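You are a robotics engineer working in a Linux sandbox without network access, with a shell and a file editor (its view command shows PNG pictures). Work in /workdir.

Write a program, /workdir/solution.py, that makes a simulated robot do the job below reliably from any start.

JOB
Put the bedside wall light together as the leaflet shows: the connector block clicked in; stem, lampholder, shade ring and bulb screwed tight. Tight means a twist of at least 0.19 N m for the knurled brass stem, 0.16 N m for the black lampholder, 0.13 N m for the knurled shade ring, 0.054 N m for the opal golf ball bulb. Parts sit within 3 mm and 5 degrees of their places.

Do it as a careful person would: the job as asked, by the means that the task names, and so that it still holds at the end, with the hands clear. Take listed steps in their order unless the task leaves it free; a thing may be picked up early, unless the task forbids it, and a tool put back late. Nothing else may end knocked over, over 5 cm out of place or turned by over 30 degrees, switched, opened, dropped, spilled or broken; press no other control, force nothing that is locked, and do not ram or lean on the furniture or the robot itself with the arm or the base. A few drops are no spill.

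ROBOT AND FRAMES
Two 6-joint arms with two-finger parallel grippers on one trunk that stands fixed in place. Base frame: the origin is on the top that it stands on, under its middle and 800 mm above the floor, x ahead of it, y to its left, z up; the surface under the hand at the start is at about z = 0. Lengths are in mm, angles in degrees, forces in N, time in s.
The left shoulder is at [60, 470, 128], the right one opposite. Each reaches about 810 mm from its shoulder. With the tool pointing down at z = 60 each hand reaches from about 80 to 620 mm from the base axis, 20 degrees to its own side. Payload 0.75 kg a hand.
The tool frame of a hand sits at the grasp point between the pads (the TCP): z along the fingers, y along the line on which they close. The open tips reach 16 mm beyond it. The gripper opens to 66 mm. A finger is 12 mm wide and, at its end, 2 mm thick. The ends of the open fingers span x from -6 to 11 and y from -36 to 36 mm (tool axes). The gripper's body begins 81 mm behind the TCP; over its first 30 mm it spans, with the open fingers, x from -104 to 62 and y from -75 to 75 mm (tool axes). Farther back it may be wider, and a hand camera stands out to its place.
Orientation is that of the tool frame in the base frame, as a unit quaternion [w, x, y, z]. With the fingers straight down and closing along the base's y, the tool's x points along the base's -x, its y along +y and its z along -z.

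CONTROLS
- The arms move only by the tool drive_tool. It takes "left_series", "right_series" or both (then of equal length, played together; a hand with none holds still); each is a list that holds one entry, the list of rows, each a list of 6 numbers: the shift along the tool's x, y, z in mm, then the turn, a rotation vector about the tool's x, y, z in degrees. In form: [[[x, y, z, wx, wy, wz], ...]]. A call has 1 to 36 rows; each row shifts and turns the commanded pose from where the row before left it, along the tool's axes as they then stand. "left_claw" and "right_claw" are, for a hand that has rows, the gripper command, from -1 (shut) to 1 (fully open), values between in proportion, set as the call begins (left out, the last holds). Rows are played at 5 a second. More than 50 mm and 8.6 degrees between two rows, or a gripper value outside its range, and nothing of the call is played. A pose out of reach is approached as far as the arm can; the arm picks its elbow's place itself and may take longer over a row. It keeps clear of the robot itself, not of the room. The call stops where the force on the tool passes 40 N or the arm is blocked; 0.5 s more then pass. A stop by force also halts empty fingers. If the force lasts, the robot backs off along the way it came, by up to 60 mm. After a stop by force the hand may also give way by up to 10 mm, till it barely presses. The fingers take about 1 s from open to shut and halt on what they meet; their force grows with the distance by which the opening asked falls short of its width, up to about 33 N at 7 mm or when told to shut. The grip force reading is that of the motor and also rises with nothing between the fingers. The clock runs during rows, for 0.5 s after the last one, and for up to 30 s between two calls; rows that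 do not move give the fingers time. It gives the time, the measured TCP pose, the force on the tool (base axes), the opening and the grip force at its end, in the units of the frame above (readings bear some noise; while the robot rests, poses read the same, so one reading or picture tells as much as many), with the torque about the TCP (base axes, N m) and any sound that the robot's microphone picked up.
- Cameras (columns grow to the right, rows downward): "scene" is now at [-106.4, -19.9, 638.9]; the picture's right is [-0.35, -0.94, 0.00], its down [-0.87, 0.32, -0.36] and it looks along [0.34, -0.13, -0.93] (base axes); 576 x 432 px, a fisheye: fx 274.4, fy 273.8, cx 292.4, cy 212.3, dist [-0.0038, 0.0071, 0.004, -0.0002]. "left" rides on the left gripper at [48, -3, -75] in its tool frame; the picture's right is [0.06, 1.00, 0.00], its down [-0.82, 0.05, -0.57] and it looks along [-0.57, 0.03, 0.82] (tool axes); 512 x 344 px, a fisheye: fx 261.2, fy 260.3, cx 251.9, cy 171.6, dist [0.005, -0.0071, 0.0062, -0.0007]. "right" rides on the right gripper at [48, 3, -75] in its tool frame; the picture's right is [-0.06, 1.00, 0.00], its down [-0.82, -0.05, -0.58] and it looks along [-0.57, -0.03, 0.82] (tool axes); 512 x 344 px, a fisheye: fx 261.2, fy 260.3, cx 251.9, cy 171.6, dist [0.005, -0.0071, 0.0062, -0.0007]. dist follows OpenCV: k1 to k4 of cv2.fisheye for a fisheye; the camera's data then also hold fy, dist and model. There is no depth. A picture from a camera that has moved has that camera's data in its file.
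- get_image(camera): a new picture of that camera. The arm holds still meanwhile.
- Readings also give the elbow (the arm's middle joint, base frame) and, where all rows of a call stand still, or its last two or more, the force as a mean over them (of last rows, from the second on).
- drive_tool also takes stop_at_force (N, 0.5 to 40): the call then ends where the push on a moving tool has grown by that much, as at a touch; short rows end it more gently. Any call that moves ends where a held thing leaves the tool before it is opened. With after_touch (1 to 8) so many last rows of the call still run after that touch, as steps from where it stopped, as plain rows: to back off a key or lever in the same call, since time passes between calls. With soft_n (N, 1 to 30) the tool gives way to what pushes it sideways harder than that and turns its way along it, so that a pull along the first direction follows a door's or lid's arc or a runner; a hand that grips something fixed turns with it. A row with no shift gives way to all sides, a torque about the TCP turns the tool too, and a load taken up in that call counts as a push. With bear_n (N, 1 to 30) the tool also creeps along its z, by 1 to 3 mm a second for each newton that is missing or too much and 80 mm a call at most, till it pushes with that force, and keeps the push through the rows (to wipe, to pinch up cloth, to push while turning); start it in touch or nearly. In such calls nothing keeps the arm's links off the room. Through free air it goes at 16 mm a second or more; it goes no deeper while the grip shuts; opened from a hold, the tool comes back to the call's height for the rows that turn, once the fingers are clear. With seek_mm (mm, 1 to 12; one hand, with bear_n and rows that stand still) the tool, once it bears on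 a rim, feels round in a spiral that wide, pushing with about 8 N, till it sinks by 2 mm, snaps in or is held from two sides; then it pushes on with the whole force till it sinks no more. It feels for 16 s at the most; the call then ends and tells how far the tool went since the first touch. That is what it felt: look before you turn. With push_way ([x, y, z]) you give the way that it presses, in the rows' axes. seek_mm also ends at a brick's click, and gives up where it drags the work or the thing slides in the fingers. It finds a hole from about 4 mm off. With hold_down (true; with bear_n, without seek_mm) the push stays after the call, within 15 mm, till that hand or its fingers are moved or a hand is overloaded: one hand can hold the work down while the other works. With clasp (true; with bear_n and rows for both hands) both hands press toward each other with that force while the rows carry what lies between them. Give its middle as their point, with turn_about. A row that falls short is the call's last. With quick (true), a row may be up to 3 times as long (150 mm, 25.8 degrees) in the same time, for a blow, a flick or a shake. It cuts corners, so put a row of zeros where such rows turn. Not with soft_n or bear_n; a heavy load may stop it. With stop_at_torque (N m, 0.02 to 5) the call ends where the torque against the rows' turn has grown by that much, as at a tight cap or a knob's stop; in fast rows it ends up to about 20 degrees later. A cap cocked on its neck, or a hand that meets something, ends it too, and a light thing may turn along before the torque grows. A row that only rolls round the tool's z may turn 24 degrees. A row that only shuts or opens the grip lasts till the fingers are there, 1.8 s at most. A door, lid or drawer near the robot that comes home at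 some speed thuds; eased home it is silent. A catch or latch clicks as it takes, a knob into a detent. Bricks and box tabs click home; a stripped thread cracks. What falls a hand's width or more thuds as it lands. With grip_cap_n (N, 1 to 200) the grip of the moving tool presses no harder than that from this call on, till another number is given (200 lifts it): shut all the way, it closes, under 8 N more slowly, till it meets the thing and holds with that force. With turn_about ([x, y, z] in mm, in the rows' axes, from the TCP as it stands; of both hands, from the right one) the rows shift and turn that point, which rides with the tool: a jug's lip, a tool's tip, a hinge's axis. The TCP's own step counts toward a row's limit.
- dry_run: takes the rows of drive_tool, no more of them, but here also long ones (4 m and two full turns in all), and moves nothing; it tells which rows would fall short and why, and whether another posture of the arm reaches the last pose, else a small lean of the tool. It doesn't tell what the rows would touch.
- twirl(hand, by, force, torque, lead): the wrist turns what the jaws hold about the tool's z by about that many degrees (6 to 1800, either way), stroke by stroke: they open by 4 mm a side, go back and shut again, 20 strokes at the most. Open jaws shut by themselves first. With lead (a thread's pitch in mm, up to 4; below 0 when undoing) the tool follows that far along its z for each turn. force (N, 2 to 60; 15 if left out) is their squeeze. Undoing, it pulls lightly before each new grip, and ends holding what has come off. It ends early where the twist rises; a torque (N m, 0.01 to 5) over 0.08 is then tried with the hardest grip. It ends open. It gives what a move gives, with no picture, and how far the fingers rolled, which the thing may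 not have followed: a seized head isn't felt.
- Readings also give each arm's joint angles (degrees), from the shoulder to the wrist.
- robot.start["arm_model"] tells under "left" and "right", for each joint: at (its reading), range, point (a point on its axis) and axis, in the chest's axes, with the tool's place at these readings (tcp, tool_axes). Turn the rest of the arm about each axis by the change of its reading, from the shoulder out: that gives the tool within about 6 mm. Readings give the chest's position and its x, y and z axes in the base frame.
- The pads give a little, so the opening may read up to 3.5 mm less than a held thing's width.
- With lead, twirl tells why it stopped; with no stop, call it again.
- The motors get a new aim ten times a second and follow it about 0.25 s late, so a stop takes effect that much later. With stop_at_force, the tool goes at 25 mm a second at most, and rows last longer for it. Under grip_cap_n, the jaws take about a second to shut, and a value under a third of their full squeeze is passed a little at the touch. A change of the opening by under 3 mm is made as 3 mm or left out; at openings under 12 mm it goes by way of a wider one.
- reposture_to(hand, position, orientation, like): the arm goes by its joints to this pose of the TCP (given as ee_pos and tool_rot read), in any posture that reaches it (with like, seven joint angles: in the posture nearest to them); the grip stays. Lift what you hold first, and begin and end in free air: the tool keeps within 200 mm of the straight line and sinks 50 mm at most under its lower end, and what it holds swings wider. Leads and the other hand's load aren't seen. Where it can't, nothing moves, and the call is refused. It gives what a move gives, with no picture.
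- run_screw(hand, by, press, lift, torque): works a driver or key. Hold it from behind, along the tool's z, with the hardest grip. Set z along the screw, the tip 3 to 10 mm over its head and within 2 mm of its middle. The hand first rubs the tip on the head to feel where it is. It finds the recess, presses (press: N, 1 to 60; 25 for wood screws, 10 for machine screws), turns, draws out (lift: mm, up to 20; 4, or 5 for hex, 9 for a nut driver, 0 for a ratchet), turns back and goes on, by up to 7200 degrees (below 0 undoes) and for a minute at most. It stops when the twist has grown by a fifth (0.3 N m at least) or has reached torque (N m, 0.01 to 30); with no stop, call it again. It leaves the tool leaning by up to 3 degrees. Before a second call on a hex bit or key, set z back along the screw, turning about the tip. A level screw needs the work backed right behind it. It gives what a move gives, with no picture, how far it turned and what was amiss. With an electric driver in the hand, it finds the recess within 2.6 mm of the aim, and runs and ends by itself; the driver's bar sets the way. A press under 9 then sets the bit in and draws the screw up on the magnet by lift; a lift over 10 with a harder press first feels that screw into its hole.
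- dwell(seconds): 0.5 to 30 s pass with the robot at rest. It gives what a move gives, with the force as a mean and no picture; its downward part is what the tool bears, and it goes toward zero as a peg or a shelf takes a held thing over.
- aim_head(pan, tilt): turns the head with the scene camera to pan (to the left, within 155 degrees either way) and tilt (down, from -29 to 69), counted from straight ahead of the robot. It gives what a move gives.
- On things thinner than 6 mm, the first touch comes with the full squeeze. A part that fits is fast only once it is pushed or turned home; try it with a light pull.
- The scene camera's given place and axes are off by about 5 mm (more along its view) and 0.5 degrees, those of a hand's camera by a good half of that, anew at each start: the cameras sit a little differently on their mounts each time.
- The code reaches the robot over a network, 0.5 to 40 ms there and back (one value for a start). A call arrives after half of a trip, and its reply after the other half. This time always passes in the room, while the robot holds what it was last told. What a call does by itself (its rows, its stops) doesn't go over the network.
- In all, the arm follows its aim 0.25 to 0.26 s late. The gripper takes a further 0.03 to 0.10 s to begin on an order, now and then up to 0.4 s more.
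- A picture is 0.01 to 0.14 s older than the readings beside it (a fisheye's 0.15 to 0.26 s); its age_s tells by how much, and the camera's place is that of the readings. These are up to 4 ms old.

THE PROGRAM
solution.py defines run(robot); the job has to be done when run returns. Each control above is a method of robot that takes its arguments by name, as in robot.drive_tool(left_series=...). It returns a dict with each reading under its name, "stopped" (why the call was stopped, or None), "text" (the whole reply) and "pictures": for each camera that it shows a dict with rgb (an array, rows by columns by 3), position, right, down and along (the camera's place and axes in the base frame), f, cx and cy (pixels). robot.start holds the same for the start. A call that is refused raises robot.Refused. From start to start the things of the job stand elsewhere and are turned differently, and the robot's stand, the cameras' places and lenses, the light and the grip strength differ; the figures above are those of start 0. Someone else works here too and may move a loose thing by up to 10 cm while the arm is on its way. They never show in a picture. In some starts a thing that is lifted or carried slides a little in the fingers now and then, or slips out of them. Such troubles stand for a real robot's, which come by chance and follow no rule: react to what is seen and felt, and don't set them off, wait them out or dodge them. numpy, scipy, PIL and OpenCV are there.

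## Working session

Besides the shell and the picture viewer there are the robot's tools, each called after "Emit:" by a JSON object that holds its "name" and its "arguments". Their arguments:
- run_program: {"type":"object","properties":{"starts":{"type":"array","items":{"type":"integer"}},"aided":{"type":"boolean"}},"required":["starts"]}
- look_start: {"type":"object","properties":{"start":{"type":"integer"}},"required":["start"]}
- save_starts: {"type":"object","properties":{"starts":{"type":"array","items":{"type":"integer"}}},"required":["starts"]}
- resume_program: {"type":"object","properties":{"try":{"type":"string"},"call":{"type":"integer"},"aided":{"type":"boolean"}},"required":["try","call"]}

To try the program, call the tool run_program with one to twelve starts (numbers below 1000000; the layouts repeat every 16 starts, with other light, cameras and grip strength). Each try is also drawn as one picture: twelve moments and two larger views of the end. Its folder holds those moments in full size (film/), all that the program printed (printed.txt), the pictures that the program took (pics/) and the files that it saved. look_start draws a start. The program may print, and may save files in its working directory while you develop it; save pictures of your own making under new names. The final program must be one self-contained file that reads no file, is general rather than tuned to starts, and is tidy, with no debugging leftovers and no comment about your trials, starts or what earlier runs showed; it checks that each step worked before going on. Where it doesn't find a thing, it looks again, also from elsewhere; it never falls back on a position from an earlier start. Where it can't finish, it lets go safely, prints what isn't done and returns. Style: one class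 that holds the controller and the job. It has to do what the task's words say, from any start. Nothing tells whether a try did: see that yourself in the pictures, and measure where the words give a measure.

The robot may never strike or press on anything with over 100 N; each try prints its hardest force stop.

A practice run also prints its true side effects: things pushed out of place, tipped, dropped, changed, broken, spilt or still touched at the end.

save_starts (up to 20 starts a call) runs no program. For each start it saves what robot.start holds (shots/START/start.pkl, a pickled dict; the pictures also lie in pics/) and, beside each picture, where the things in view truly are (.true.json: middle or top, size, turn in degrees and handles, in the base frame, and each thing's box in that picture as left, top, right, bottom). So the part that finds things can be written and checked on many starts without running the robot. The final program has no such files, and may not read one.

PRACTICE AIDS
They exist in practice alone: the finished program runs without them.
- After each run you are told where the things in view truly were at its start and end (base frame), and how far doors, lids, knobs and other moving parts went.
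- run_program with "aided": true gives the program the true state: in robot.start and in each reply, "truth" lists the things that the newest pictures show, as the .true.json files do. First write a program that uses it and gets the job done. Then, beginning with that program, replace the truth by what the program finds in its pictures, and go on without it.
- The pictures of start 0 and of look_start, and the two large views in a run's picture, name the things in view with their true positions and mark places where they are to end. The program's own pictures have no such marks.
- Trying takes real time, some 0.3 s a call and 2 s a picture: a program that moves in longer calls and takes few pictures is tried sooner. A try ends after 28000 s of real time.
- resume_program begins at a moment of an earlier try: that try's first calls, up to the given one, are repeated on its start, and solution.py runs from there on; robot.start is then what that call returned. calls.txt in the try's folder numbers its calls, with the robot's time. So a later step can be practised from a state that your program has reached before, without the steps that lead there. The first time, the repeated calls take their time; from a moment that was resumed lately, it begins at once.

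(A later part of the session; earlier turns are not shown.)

Emit:
{"name": "run_program", "arguments": {"starts": [8,9,10,11,12,14,19,22], "aided": true}}

```text
start 8: the program ran to its end; ended at 1233 s after 613 calls; force stops 0; side effects: none; picture: runs/027_start8/film.png
truly, at the start (base frame, mm): brass wall light cover middle [295.0, 250.0, 25.0], turned -90.0 degrees; brass lampholder cup middle [410.0, 58.0, 20.0], turned -89.0 degrees; enamel dish shade middle [355.0, -155.0, 25.0], turned -90.0 degrees; lever connector block middle [210.0, 223.0, 19.0], turned 25.0 degrees; knurled brass stem middle [237.0, 83.0, 25.0], turned -155.0 degrees; black lampholder middle [371.0, 278.0, 31.0], turned 139.0 degrees; knurled shade ring middle [196.0, -111.0, 19.0], turned 37.0 degrees; opal golf ball bulb middle [310.0, -319.0, 27.0], turned -150.0 degrees; drill driver chuck middle [387.0, 460.0, 208.0], turned to -0.0 degrees (shut 0.0, open 360.0); arbor press ram middle [525.0, -280.0, 190.0], slid to -0.0 (shut 0.0, open 40.0); oak wall light pattress middle [310.0, 40.0, 40.0], turned -90.0 degrees; wall kit board middle [310.0, 40.0, 14.0], turned -90.0 degrees; drill driver trigger middle [482.0, 460.0, 160.0], slid to -0.0 (shut 0.0, open 8.0); drill driver direction switch middle [512.0, 456.0, 175.0], slid to 0.0 (shut 0.0, open 8.0); drill driver middle [495.0, 460.0, 144.0], turned 90.0 degrees; fluted dowel middle [525.0, -280.0, 82.0], slid to 0.0 (shut 0.0, open 25.0)
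truly, at the end (base frame, mm): brass wall light cover middle [311.0, 40.0, 43.0], turned 89.0 degrees; brass lampholder cup middle [311.0, 40.0, 104.0], turned -95.0 degrees; enamel dish shade middle [311.0, 41.0, 132.0], turned 31.0 degrees; knurled brass stem middle [311.0, 40.0, 83.0], turned 48.0 degrees; black lampholder middle [311.0, 40.0, 124.0], turned -54.0 degrees; knurled shade ring middle [207.0, -75.0, 19.0], turned 111.0 degrees; opal golf ball bulb middle [310.0, -319.0, 27.0], turned -150.0 degrees; glue gun switch middle [300.0, -570.0, 149.0], turned to -8.0 degrees (shut -8.0, open 8.0); glue gun trigger middle [291.0, -554.0, 85.0], slid to -0.0 (shut 0.0, open 12.0); drill driver chuck middle [387.0, 460.0, 208.0], turned to -0.0 degrees (shut 0.0, open 360.0); glue gun middle [286.0, -546.0, 73.0], turned -150.0 degrees
truly, parts that move: drill driver chuck turns from 0 (shut) to 360 (open) degrees: -0 at the start, -0 to -0 on the way, -0 at the end; arbor press ram slides from 0 (shut) to 40 (open) mm: -0 at the start, -0 to -0 on the way, -0 at the end; drill driver trigger slides from 0 (shut) to 8 (open) mm: -0 at the start, -0 to -0 on the way, -0 at the end; drill driver direction switch slides from 0 (shut) to 8 (open) mm: 0 at the start, 0 to 0 on the way, 0 at the end; fluted dowel slides from 0 (shut) to 25 (open) mm: 0 at the start, 0 to 0 on the way, 0 at the end; glue gun switch turns from -8 (shut) to 8 (open) degrees: -8 at the start, -8 to -8 on the way, -8 at the end; glue gun trigger slides from 0 (shut) to 12 (open) mm: -0 at the start, -0 to -0 on the way, -0 at the end; drill driver battery release button slides from 0 (shut) to 4 (open) mm: -0 at the start, -0 to -0 on the way, -0 at the end
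connector block: it slipped out of the fingers
connector block: fitted
brass cover: it slipped out of the fingers
brass cover: fitted
stem: it slipped out of the fingers
stem: fitted
cup: it slipped out of the fingers
cup: fitted
lampholder: it slipped out of the fingers
lampholder: fitted
shade: it slipped out of the fingers
shade: fitted
shade ring: it slipped out of the fingers
shade ring: the fingers met something
shade ring: the fingers met something
shade ring: it has been moved
Stopped: dev: too many setbacks.
Not done: shade ring, bulb.

start 9: the program ran to its end; ended at 593 s after 302 calls; force stops 0; side effects: sconce stem on the floor; picture: runs/027_start9/film.png
truly, at the start (base frame, mm): brass wall light cover middle [350.0, 190.0, 25.0], turned 8.0 degrees; brass lampholder cup middle [408.0, 73.0, 20.0], turned -44.0 degrees; enamel dish shade middle [355.0, -155.0, 25.0], turned -90.0 degrees; lever connector block middle [236.0, 67.0, 19.0], turned 140.0 degrees; knurled brass stem middle [236.0, 136.0, 25.0], turned 37.0 degrees; black lampholder middle [427.0, 260.0, 31.0], turned -97.0 degrees; knurled shade ring middle [193.0, -110.0, 19.0], turned -123.0 degrees; opal golf ball bulb middle [325.0, -298.0, 35.0], turned -171.0 degrees; arbor press ram middle [525.0, -280.0, 190.0], slid to -0.0 (shut 0.0, open 40.0); oak wall light pattress middle [310.0, 40.0, 40.0], turned -90.0 degrees; wall kit board middle [310.0, 40.0, 14.0], turned -90.0 degrees; dowel joint block middle [525.0, -280.0, 50.0], turned -90.0 degrees; bedside wall light leaflet middle [566.0, 49.0, 133.0], turned -90.0 degrees; drill driver chuck middle [387.0, 460.0, 208.0], turned to -0.0 degrees (shut 0.0, open 360.0); arbor press lever middle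 [575.0, -328.0, 308.0], turned to -0.0 degrees (shut 0.0, open 100.0); drill driver trigger middle [482.0, 460.0, 160.0], slid to -0.0 (shut 0.0, open 8.0)
truly, at the end (base frame, mm): brass wall light cover middle [311.0, 38.0, 43.0], turned -89.0 degrees; brass lampholder cup middle [410.0, 71.0, 20.0], turned -45.0 degrees; enamel dish shade middle [355.0, -155.0, 25.0], turned -90.0 degrees; black lampholder middle [431.0, 259.0, 31.0], turned -54.0 degrees; knurled shade ring middle [193.0, -110.0, 19.0], turned -123.0 degrees; opal golf ball bulb middle [325.0, -298.0, 35.0], turned -172.0 degrees; glue gun switch middle [300.0, -570.0, 149.0], turned to -8.0 degrees (shut -8.0, open 8.0); drill driver chuck middle [387.0, 460.0, 208.0], turned to -0.0 degrees (shut 0.0, open 360.0); oak wall light pattress middle [310.0, 39.0, 40.0], turned -90.0 degrees; wall kit board middle [310.0, 39.0, 14.0], turned -90.0 degrees
truly, parts that move: arbor press ram slides from 0 (shut) to 40 (open) mm: -0 at the start, -0 to -0 on the way, -0 at the end; drill driver chuck turns from 0 (shut) to 360 (open) degrees: -0 at the start, -0 to -0 on the way, -0 at the end; arbor press lever turns from 0 (shut) to 100 (open) degrees: -0 at the start, -0 to -0 on the way, -0 at the end; drill driver trigger slides from 0 (shut) to 8 (open) mm: -0 at the start, -0 to -0 on the way, -0 at the end; glue gun trigger slides from 0 (shut) to 12 (open) mm: -0 at the start, -0 to -0 on the way, -0 at the end; drill driver direction switch slides from 0 (shut) to 8 (open) mm: 0 at the start, 0 to 0 on the way, 0 at the end; drill driver battery release button slides from 0 (shut) to 4 (open) mm: -0 at the start, -0 to -0 on the way, -0 at the end; glue gun switch turns from -8 (shut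) to 8 (open) degrees: -8 at the start, -8 to -8 on the way, -8 at the end
connector block: it slipped out of the fingers
connector block: the fingers met something
connector block: the fingers met something
connector block: fitted
brass cover: it slipped out of the fingers
brass cover: fitted
stem: it slipped out of the fingers
stem: it is nowhere to be seen
stem: it is nowhere to be seen
stem: it is nowhere to be seen
Stopped: dev: too many setbacks.
Not done: stem, cup, lampholder, shade, shade ring, bulb.

start 10: the program ran to its end; ended at 1894 s after 884 calls; force stops 1, the hardest at 48 N; side effects: glue gun tipped; glue gun was pushed out of place; picture: runs/027_start10/film.png
truly, at the start (base frame, mm): brass wall light cover middle [245.0, 200.0, 25.0], turned -90.0 degrees; brass lampholder cup middle [354.0, -29.0, 20.0], turned 3.0 degrees; enamel dish shade middle [305.0, -205.0, 25.0], turned -90.0 degrees; lever connector block middle [171.0, 110.0, 19.0], turned -10.0 degrees; knurled brass stem middle [180.0, 275.0, 24.0], turned 3.0 degrees; black lampholder middle [371.0, 69.0, 31.0], turned -60.0 degrees; knurled shade ring middle [145.0, -155.0, 19.0], turned -40.0 degrees; opal golf ball bulb middle [364.0, -356.0, 30.0], turned -81.0 degrees; drill driver chuck middle [337.0, 410.0, 208.0], turned to -0.0 degrees (shut 0.0, open 360.0); drill driver direction switch middle [462.0, 406.0, 175.0], slid to 0.0 (shut 0.0, open 8.0); drill driver middle [445.0, 410.0, 144.0], turned 90.0 degrees; oak wall light pattress middle [260.0, -10.0, 40.0], turned -90.0 degrees; laser level switch middle [540.0, 300.0, 88.0], turned to -8.0 degrees (shut -8.0, open 8.0); wall kit board middle [260.0, -10.0, 14.0], turned -90.0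 degrees; bedside wall light leaflet middle [525.0, 6.0, 133.0], turned -90.0 degrees; arbor press ram middle [475.0, -330.0, 190.0], slid to -0.0 (shut 0.0, open 40.0)
truly, at the end (base frame, mm): brass wall light cover middle [272.0, -36.0, 43.0], turned -91.0 degrees; brass lampholder cup middle [270.0, -35.0, 104.0], turned -127.0 degrees; enamel dish shade middle [271.0, -35.0, 132.0], turned -79.0 degrees; black lampholder middle [271.0, -35.0, 124.0], turned 42.0 degrees; knurled shade ring middle [246.0, -55.0, 148.0], turned 94.0 degrees; opal golf ball bulb middle [367.0, -372.0, 30.0], turned -85.0 degrees; drill driver chuck middle [337.0, 410.0, 208.0], turned to -0.0 degrees (shut 0.0, open 360.0); oak wall light pattress middle [271.0, -35.0, 40.0], turned -91.0 degrees; wall kit board middle [271.0, -36.0, 14.0], turned -90.0 degrees
truly, parts that move: drill driver chuck turns from 0 (shut) to 360 (open) degrees: -0 at the start, -0 to -0 on the way, -0 at the end; drill driver direction switch slides from 0 (shut) to 8 (open) mm: 0 at the start, 0 to 0 on the way, 0 at the end; laser level switch turns from -8 (shut) to 8 (open) degrees: -8 at the start, -8 to -8 on the way, -8 at the end; arbor press ram slides from 0 (shut) to 40 (open) mm: -0 at the start, -0 to -0 on the way, -0 at the end; drill driver battery release button slides from 0 (shut) to 4 (open) mm: -0 at the start, -0 to -0 on the way, -0 at the end; glue gun switch turns from -8 (shut) to 8 (open) degrees: -8 at the start, -8 to -8 on the way, -8 at the end; fluted dowel slides from 0 (shut) to 25 (open) mm: 0 at the start, 0 to 0 on the way, 0 at the end; arbor press lever turns from 0 (shut) to 100 (open) degrees: -0 at the start, -0 to -0 on the way, -0 at the end
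connector block: it slipped out of the fingers
connector block: fitted
brass cover: it slipped out of the fingers
brass cover: the pattress can not be made out
brass cover: fitted
stem: it slipped out of the fingers
stem: fitted
cup: it slipped out of the fingers
cup: fitted
lampholder: it slipped out of the fingers
lampholder: the fingers met something
lampholder: fitted
shade: it slipped out of the fingers
shade: fitted
shade ring: it slipped out of the fingers
shade ring: no hand can take it from where it lies
shade ring: the arm was stopped on its way
shade ring: no hand can take it from where it lies
Stopped: dev: too many setbacks.
Not done: shade ring, bulb.

start 11: the program ran to its end; ended at 213 s after 91 calls; force stops 4, the hardest at 47 N; side effects: none; picture: runs/027_start11/film.png
truly, at the start (base frame, mm): brass wall light cover middle [307.0, 212.0, 25.0], turned 83.0 degrees; brass lampholder cup middle [428.0, 205.0, 20.0], turned 93.0 degrees; enamel dish shade middle [355.0, -155.0, 25.0], turned -90.0 degrees; lever connector block middle [289.0, 307.0, 19.0], turned -2.0 degrees; knurled brass stem middle [227.0, 140.0, 24.0], turned 46.0 degrees; black lampholder middle [392.0, 289.0, 31.0], turned -126.0 degrees; knurled shade ring middle [243.0, -88.0, 19.0], turned -76.0 degrees; opal golf ball bulb middle [321.0, -311.0, 30.0], turned -91.0 degrees; oak wall light pattress middle [310.0, 40.0, 40.0], turned -90.0 degrees; drill driver chuck middle [387.0, 460.0, 208.0], turned to -0.0 degrees (shut 0.0, open 360.0); wall kit board middle [310.0, 40.0, 14.0], turned -90.0 degrees; drill driver trigger middle [482.0, 460.0, 160.0], slid to -0.0 (shut 0.0, open 8.0); drill driver direction switch middle [512.0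, 456.0, 175.0], slid to 0.0 (shut 0.0, open 8.0); drill driver middle [495.0, 460.0, 144.0], turned 90.0 degrees; bedside wall light leaflet middle [581.0, 64.0, 133.0], turned -87.0 degrees; laser level switch middle [590.0, 350.0, 88.0], turned to -8.0 degrees (shut -8.0, open 8.0)
truly, at the end (base frame, mm): brass wall light cover middle [276.0, 212.0, 25.0], turned 84.0 degrees; brass lampholder cup middle [428.0, 205.0, 20.0], turned 93.0 degrees; enamel dish shade middle [355.0, -155.0, 25.0], turned -90.0 degrees; lever connector block middle [289.0, 307.0, 19.0], turned -2.0 degrees; knurled brass stem middle [227.0, 140.0, 24.0], turned 46.0 degrees; black lampholder middle [392.0, 289.0, 31.0], turned -126.0 degrees; knurled shade ring middle [243.0, -88.0, 19.0], turned -76.0 degrees; opal golf ball bulb middle [321.0, -311.0, 30.0], turned -91.0 degrees; glue gun switch middle [300.0, -570.0, 149.0], turned to -8.0 degrees (shut -8.0, open 8.0); drill driver chuck middle [387.0, 460.0, 208.0], turned to -0.0 degrees (shut 0.0, open 360.0); glue gun middle [286.0, -546.0, 73.0], turned -150.0 degrees; oak wall light pattress middle [310.0, 40.0, 40.0], turned -90.0 degrees; wall kit board middle [310.0, 40.0, 14.0], turned -90.0 degrees
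truly, parts that move: drill driver chuck turns from 0 (shut) to 360 (open) degrees: -0 at the start, -0 to -0 on the way, -0 at the end; drill driver trigger slides from 0 (shut) to 8 (open) mm: -0 at the start, -0 to -0 on the way, -0 at the end; drill driver direction switch slides from 0 (shut) to 8 (open) mm: 0 at the start, 0 to 0 on the way, 0 at the end; laser level switch turns from -8 (shut) to 8 (open) degrees: -8 at the start, -8 to -8 on the way, -8 at the end; arbor press ram slides from 0 (shut) to 40 (open) mm: -0 at the start, -0 to -0 on the way, -0 at the end; drill driver battery release button slides from 0 (shut) to 4 (open) mm: -0 at the start, -0 to -0 on the way, -0 at the end; glue gun trigger slides from 0 (shut) to 12 (open) mm: -0 at the start, -0 to -0 on the way, -0 at the end; arbor press lever turns from 0 (shut) to 100 (open) degrees: -0 at the start, -0 to -0 on the way, -0 at the end
connector block: the hand met something
connector block: the hand met something
connector block: the hand met something
connector block: the hand met something
Stopped: dev: too many setbacks.
Not done: connector block, brass cover, stem, cup, lampholder, shade, shade ring, bulb.

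start 12: the program ran to its end; ended at 1343 s after 639 calls; force stops 0; side effects: none; picture: runs/027_start12/film.png
truly, at the start (base frame, mm): brass wall light cover middle [365.0, 42.0, 25.0], turned -83.0 degrees; brass lampholder cup middle [225.0, 176.0, 20.0], turned 83.0 degrees; enamel dish shade middle [288.0, -191.0, 25.0], turned 86.0 degrees; lever connector block middle [164.0, 19.0, 19.0], turned -169.0 degrees; knurled brass stem middle [171.0, 279.0, 25.0], turned -9.0 degrees; black lampholder middle [366.0, 241.0, 31.0], turned -54.0 degrees; knurled shade ring middle [129.0, -145.0, 19.0], turned 144.0 degrees; opal golf ball bulb middle [391.0, -322.0, 29.0], turned -73.0 degrees; oak wall light pattress middle [260.0, -10.0, 40.0], turned -90.0 degrees; arbor press ram middle [475.0, -330.0, 190.0], slid to -0.0 (shut 0.0, open 40.0); wall kit board middle [260.0, -10.0, 14.0], turned -90.0 degrees; drill driver chuck middle [337.0, 410.0, 208.0], turned to -0.0 degrees (shut 0.0, open 360.0); bedside wall light leaflet middle [535.0, 15.0, 133.0], turned -88.0 degrees; fluted dowel middle [475.0, -330.0, 82.0], slid to 0.0 (shut 0.0, open 25.0); drill driver direction switch middle [462.0, 406.0, 175.0], slid to 0.0 (shut 0.0, open 8.0); laser level switch middle [540.0, 300.0, 88.0], turned to -8.0 degrees (shut -8.0, open 8.0)
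truly, at the end (base frame, mm): brass wall light cover middle [262.0, 12.0, 48.0], turned -91.0 degrees; brass lampholder cup middle [263.0, 16.0, 108.0], turned -172.0 degrees; enamel dish shade middle [237.0, -139.0, 25.0], turned 158.0 degrees; knurled brass stem middle [262.0, 15.0, 88.0], turned -126.0 degrees; black lampholder middle [263.0, 17.0, 128.0], turned -52.0 degrees; knurled shade ring middle [130.0, -101.0, 19.0], turned 143.0 degrees; opal golf ball bulb middle [393.0, -285.0, 28.0], turned -62.0 degrees; drill driver chuck middle [337.0, 410.0, 208.0], turned to -0.0 degrees (shut 0.0, open 360.0); wall kit board middle [263.0, 33.0, 14.0], turned -91.0 degrees; glue gun switch middle [250.0, -620.0, 149.0], turned to -8.0 degrees (shut -8.0, open 8.0); oak wall light pattress middle [262.0, 12.0, 45.0], turned -91.0 degrees; glue gun middle [236.0, -596.0, 73.0], turned -150.0 degrees; drill driver trigger middle [432.0, 410.0, 160.0], slid to -0.0 (shut 0.0, open 8.0)
truly, parts that move: arbor press ram slides from 0 (shut) to 40 (open) mm: -0 at the start, -0 to -0 on the way, -0 at the end; drill driver chuck turns from 0 (shut) to 360 (open) degrees: -0 at the start, -0 to -0 on the way, -0 at the end; fluted dowel slides from 0 (shut) to 25 (open) mm: 0 at the start, 0 to 0 on the way, 0 at the end; drill driver direction switch slides from 0 (shut) to 8 (open) mm: 0 at the start, 0 to 0 on the way, 0 at the end; laser level switch turns from -8 (shut) to 8 (open) degrees: -8 at the start, -8 to -8 on the way, -8 at the end; drill driver battery release button slides from 0 (shut) to 4 (open) mm: -0 at the start, -0 to -0 on the way, -0 at the end; glue gun switch turns from -8 (shut) to 8 (open) degrees: -8 at the start, -8 to -8 on the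 way, -8 at the end; arbor press lever turns from 0 (shut) to 100 (open) degrees: -0 at the start, -0 to -0 on the way, -0 at the end
connector block: it slipped out of the fingers
connector block: fitted
brass cover: it slipped out of the fingers
brass cover: fitted
stem: it slipped out of the fingers
stem: fitted
cup: it slipped out of the fingers
cup: fitted
lampholder: it slipped out of the fingers
lampholder: fitted
shade: the fingers met something
shade: it slipped out of the fingers
shade: it slipped out of the fingers
shade: the pattress can not be made out
Stopped: dev: too many setbacks.
Not done: shade, shade ring, bulb.

start 14: the program ran to its end; ended at 795 s after 385 calls; force stops 0; side effects: none; picture: runs/027_start14/film.png
truly, at the start (base frame, mm): brass wall light cover middle [245.0, 200.0, 25.0], turned -90.0 degrees; brass lampholder cup middle [372.0, 142.0, 20.0], turned -96.0 degrees; enamel dish shade middle [305.0, -205.0, 25.0], turned -90.0 degrees; lever connector block middle [177.0, 239.0, 19.0], turned -23.0 degrees; knurled brass stem middle [168.0, 58.0, 25.0], turned -70.0 degrees; black lampholder middle [335.0, -47.0, 31.0], turned -175.0 degrees; knurled shade ring middle [153.0, -133.0, 19.0], turned 79.0 degrees; opal golf ball bulb middle [357.0, -367.0, 27.0], turned -152.0 degrees; arbor press ram middle [475.0, -330.0, 190.0], slid to -0.0 (shut 0.0, open 40.0); arbor press lever middle [525.0, -378.0, 308.0], turned to -0.0 degrees (shut 0.0, open 100.0); fluted dowel middle [475.0, -330.0, 82.0], slid to 0.0 (shut 0.0, open 25.0); glue gun switch middle [250.0, -620.0, 149.0], turned to -8.0 degrees (shut -8.0, open 8.0); spare battery release button middle [461.0, -625.0, 65.0], slid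 to -0.0 (shut 0.0, open 4.0); dowel joint block middle [475.0, -330.0, 50.0], turned -90.0 degrees; oak wall light pattress middle [260.0, -10.0, 40.0], turned -90.0 degrees; spare battery middle [520.0, -625.0, 77.0], turned -90.0 degrees
truly, at the end (base frame, mm): brass wall light cover middle [264.0, -30.0, 43.0], turned -90.0 degrees; brass lampholder cup middle [344.0, 66.0, 20.0], turned -114.0 degrees; enamel dish shade middle [308.0, -225.0, 25.0], turned -90.0 degrees; knurled brass stem middle [264.0, -29.0, 84.0], turned 67.0 degrees; black lampholder middle [337.0, -68.0, 31.0], turned -175.0 degrees; knurled shade ring middle [156.0, -153.0, 19.0], turned 79.0 degrees; opal golf ball bulb middle [363.0, -386.0, 27.0], turned -152.0 degrees; drill driver chuck middle [339.0, 410.0, 208.0], turned to 1.3 degrees (shut 0.0, open 360.0); glue gun switch middle [250.0, -620.0, 149.0], turned to -8.0 degrees (shut -8.0, open 8.0); oak wall light pattress middle [264.0, -29.0, 40.0], turned -91.0 degrees; wall kit board middle [264.0, -30.0, 14.0], turned -90.0 degrees; glue gun middle [236.0, -596.0, 73.0], turned -150.0 degrees
truly, parts that move: arbor press ram slides from 0 (shut) to 40 (open) mm: -0 at the start, -0 to -0 on the way, -0 at the end; arbor press lever turns from 0 (shut) to 100 (open) degrees: -0 at the start, -0 to -0 on the way, -0 at the end; fluted dowel slides from 0 (shut) to 25 (open) mm: 0 at the start, 0 to 0 on the way, 0 at the end; glue gun switch turns from -8 (shut) to 8 (open) degrees: -8 at the start, -8 to -8 on the way, -8 at the end; spare battery release button slides from 0 (shut) to 4 (open) mm: -0 at the start, -0 to -0 on the way, -0 at the end; drill driver chuck turns from 0 (shut) to 360 (open) degrees: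 1.3 at the start, 1.3 to 1.3 on the way, 1.3 at the end; glue gun trigger slides from 0 (shut) to 12 (open) mm: -0 at the start, -0 to -0 on the way, -0 at the end; drill driver trigger slides from 0 (shut) to 8 (open) mm: -0 at the start, -0 to -0 on the way, -0 at the end
connector block: it slipped out of the fingers
connector block: fitted
brass cover: it slipped out of the fingers
brass cover: the pattress can not be made out
brass cover: fitted
stem: it slipped out of the fingers
stem: fitted
cup: it slipped out of the fingers
cup: it has been moved
cup: it has been moved
cup: it has been moved
Stopped: dev: too many setbacks.
Not done: cup, lampholder, shade, shade ring, bulb.

start 19: the program ran to its end; ended at 187 s after 78 calls; force stops 0; side effects: none; picture: runs/027_start19/film.png
truly, at the start (base frame, mm): brass wall light cover middle [257.0, 160.0, 25.0], turned 98.0 degrees; brass lampholder cup middle [335.0, 150.0, 20.0], turned -90.0 degrees; enamel dish shade middle [305.0, -205.0, 25.0], turned -90.0 degrees; lever connector block middle [172.0, 269.0, 19.0], turned -147.0 degrees; knurled brass stem middle [189.0, 205.0, 25.0], turned 11.0 degrees; black lampholder middle [357.0, 209.0, 31.0], turned -57.0 degrees; knurled shade ring middle [180.0, -170.0, 19.0], turned -90.0 degrees; opal golf ball bulb middle [395.0, -330.0, 35.0], turned 123.0 degrees; arbor press ram middle [475.0, -330.0, 190.0], slid to -0.0 (shut 0.0, open 40.0); oak wall light pattress middle [260.0, -10.0, 40.0], turned -90.0 degrees; fluted dowel middle [475.0, -330.0, 82.0], slid to 0.0 (shut 0.0, open 25.0); wall kit board middle [260.0, -10.0, 14.0], turned -90.0 degrees; dowel joint block middle [475.0, -330.0, 50.0], turned -90.0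 degrees; bedside wall light leaflet middle [536.0, -14.0, 133.0], turned -92.0 degrees; arbor press lever middle [525.0, -378.0, 308.0], turned to -0.0 degrees (shut 0.0, open 100.0); drill driver chuck middle [337.0, 410.0, 208.0], turned to -0.0 degrees (shut 0.0, open 360.0)
truly, at the end (base frame, mm): brass wall light cover middle [257.0, 160.0, 25.0], turned 98.0 degrees; brass lampholder cup middle [335.0, 150.0, 20.0], turned -90.0 degrees; enamel dish shade middle [305.0, -205.0, 25.0], turned -90.0 degrees; lever connector block middle [206.0, 146.0, 19.0], turned -144.0 degrees; knurled brass stem middle [188.0, 207.0, 25.0], turned 104.0 degrees; black lampholder middle [357.0, 209.0, 31.0], turned -57.0 degrees; knurled shade ring middle [180.0, -170.0, 19.0], turned -90.0 degrees; opal golf ball bulb middle [395.0, -330.0, 35.0], turned 123.0 degrees; drill driver chuck middle [337.0, 410.0, 208.0], turned to -0.0 degrees (shut 0.0, open 360.0); glue gun switch middle [250.0, -620.0, 149.0], turned to -8.0 degrees (shut -8.0, open 8.0); glue gun trigger middle [241.0, -604.0, 85.0], slid to -0.0 (shut 0.0, open 12.0); oak wall light pattress middle [260.0, -10.0, 40.0], turned -90.0 degrees; glue gun middle [236.0, -596.0, 73.0], turned -150.0 degrees; wall kit board middle [260.0, -10.0, 14.0], turned -90.0 degrees
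truly, parts that move: arbor press ram slides from 0 (shut) to 40 (open) mm: -0 at the start, -0 to -0 on the way, -0 at the end; fluted dowel slides from 0 (shut) to 25 (open) mm: 0 at the start, 0 to 0 on the way, 0 at the end; arbor press lever turns from 0 (shut) to 100 (open) degrees: -0 at the start, -0 to -0 on the way, -0 at the end; drill driver chuck turns from 0 (shut) to 360 (open) degrees: -0 at the start, -0 to -0 on the way, -0 at the end; glue gun switch turns from -8 (shut) to 8 (open) degrees: -8 at the start, -8 to -8 on the way, -8 at the end; drill driver battery release button slides from 0 (shut) to 4 (open) mm: -0 at the start, -0 to -0 on the way, -0 at the end; glue gun trigger slides from 0 (shut) to 12 (open) mm: -0 at the start, -0 to -0 on the way, -0 at the end; laser level switch turns from -8 (shut) to 8 (open) degrees: -8 at the start, -8 to -8 on the way, -8 at the end
connector block: it slipped out of the fingers
connector block: no hand can take it from where it lies
connector block: no hand can take it from where it lies
connector block: no hand can take it from where it lies
Stopped: dev: too many setbacks.
Not done: connector block, brass cover, stem, cup, lampholder, shade, shade ring, bulb.

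start 22: the program ran to its end; ended at 180 s after 80 calls; force stops 0; side effects: none; picture: runs/027_start22/film.png
truly, at the start (base frame, mm): brass wall light cover middle [245.0, 200.0, 25.0], turned -90.0 degrees; brass lampholder cup middle [367.0, 92.0, 20.0], turned 90.0 degrees; enamel dish shade middle [305.0, -205.0, 25.0], turned -90.0 degrees; lever connector block middle [158.0, 21.0, 19.0], turned 0.0 degrees; knurled brass stem middle [184.0, -33.0, 25.0], turned -107.0 degrees; black lampholder middle [324.0, 199.0, 31.0], turned -129.0 degrees; knurled shade ring middle [116.0, -153.0, 17.0], turned -110.0 degrees; opal golf ball bulb middle [390.0, -375.0, 35.0], turned 145.0 degrees; arbor press ram middle [475.0, -330.0, 190.0], slid to -0.0 (shut 0.0, open 40.0); fluted dowel middle [475.0, -330.0, 82.0], slid to 0.0 (shut 0.0, open 25.0); oak wall light pattress middle [260.0, -10.0, 40.0], turned -90.0 degrees; arbor press lever middle [525.0, -378.0, 308.0], turned to -0.0 degrees (shut 0.0, open 100.0); bedside wall light leaflet middle [528.0, -26.0, 133.0], turned -88.0 degrees; wall kit board middle [260.0, -10.0, 14.0], turned -90.0 degrees; dowel joint block middle [475.0, -330.0, 50.0], turned -90.0 degrees; laser level switch middle [540.0, 300.0, 88.0], turned to -8.0 degrees (shut -8.0, open 8.0)
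truly, at the end (base frame, mm): brass wall light cover middle [245.0, 200.0, 25.0], turned -90.0 degrees; brass lampholder cup middle [367.0, 92.0, 20.0], turned 90.0 degrees; enamel dish shade middle [305.0, -205.0, 25.0], turned -90.0 degrees; lever connector block middle [177.0, 15.0, 19.0], turned 109.0 degrees; knurled brass stem middle [184.0, -33.0, 25.0], turned -107.0 degrees; black lampholder middle [324.0, 199.0, 31.0], turned -129.0 degrees; knurled shade ring middle [116.0, -153.0, 17.0], turned -110.0 degrees; opal golf ball bulb middle [390.0, -375.0, 35.0], turned 145.0 degrees; drill driver chuck middle [337.0, 410.0, 208.0], turned to -0.0 degrees (shut 0.0, open 360.0); oak wall light pattress middle [260.0, -10.0, 40.0], turned -90.0 degrees; glue gun switch middle [250.0, -620.0, 149.0], turned to -8.0 degrees (shut -8.0, open 8.0); glue gun trigger middle [241.0, -604.0, 85.0], slid to -0.0 (shut 0.0, open 12.0); wall kit board middle [260.0, -10.0, 14.0], turned -90.0 degrees; drill driver trigger middle [432.0, 410.0, 160.0], slid to -0.0 (shut 0.0, open 8.0)
truly, parts that move: arbor press ram slides from 0 (shut) to 40 (open) mm: -0 at the start, -0 to -0 on the way, -0 at the end; fluted dowel slides from 0 (shut) to 25 (open) mm: 0 at the start, 0 to 0 on the way, 0 at the end; arbor press lever turns from 0 (shut) to 100 (open) degrees: -0 at the start, -0 to -0 on the way, -0 at the end; laser level switch turns from -8 (shut) to 8 (open) degrees: -8 at the start, -8 to -8 on the way, -8 at the end; drill driver trigger slides from 0 (shut) to 8 (open) mm: -0 at the start, -0 to -0 on the way, -0 at the end; drill driver battery release button slides from 0 (shut) to 4 (open) mm: -0 at the start, -0 to -0 on the way, -0 at the end; glue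 gun switch turns from -8 (shut) to 8 (open) degrees: -8 at the start, -8 to -8 on the way, -8 at the end; glue gun trigger slides from 0 (shut) to 12 (open) mm: -0 at the start, -0 to -0 on the way, -0 at the end
connector block: no hand can take it from where it lies
connector block: it slipped out of the fingers
connector block: no hand can take it from where it lies
connector block: no hand can take it from where it lies
Stopped: dev: too many setbacks.
Not done: connector block, brass cover, stem, cup, lampholder, shade, shade ring, bulb.
```

```bash
cd /workdir; ls; ls runs | tail -20; wc -l src/*.py
```

```text
__pycache__
b.sh
dev
good_v1.py
pics
runs
shots
solution.py
src
start0
022_start0
023_start0
024_start0
025_start0
026_start1
026_start13
026_start2
026_start3
026_start4
026_start5
026_start6
026_start7
027_start10
027_start11
027_start12
027_start14
027_start19
027_start22
027_start8
027_start9
   86 src/a_geom.py
  275 src/b_vision.py
  179 src/c_arm.py
  148 src/d_shapes.py
   83 src/e_room.py
   56 src/f_sight.py
  196 src/g_search.py
  143 src/m_motion.py
  228 src/n_look.py
  163 src/o_handle.py
  249 src/p_job.py
    4 src/z_run.py
 1810 total
```

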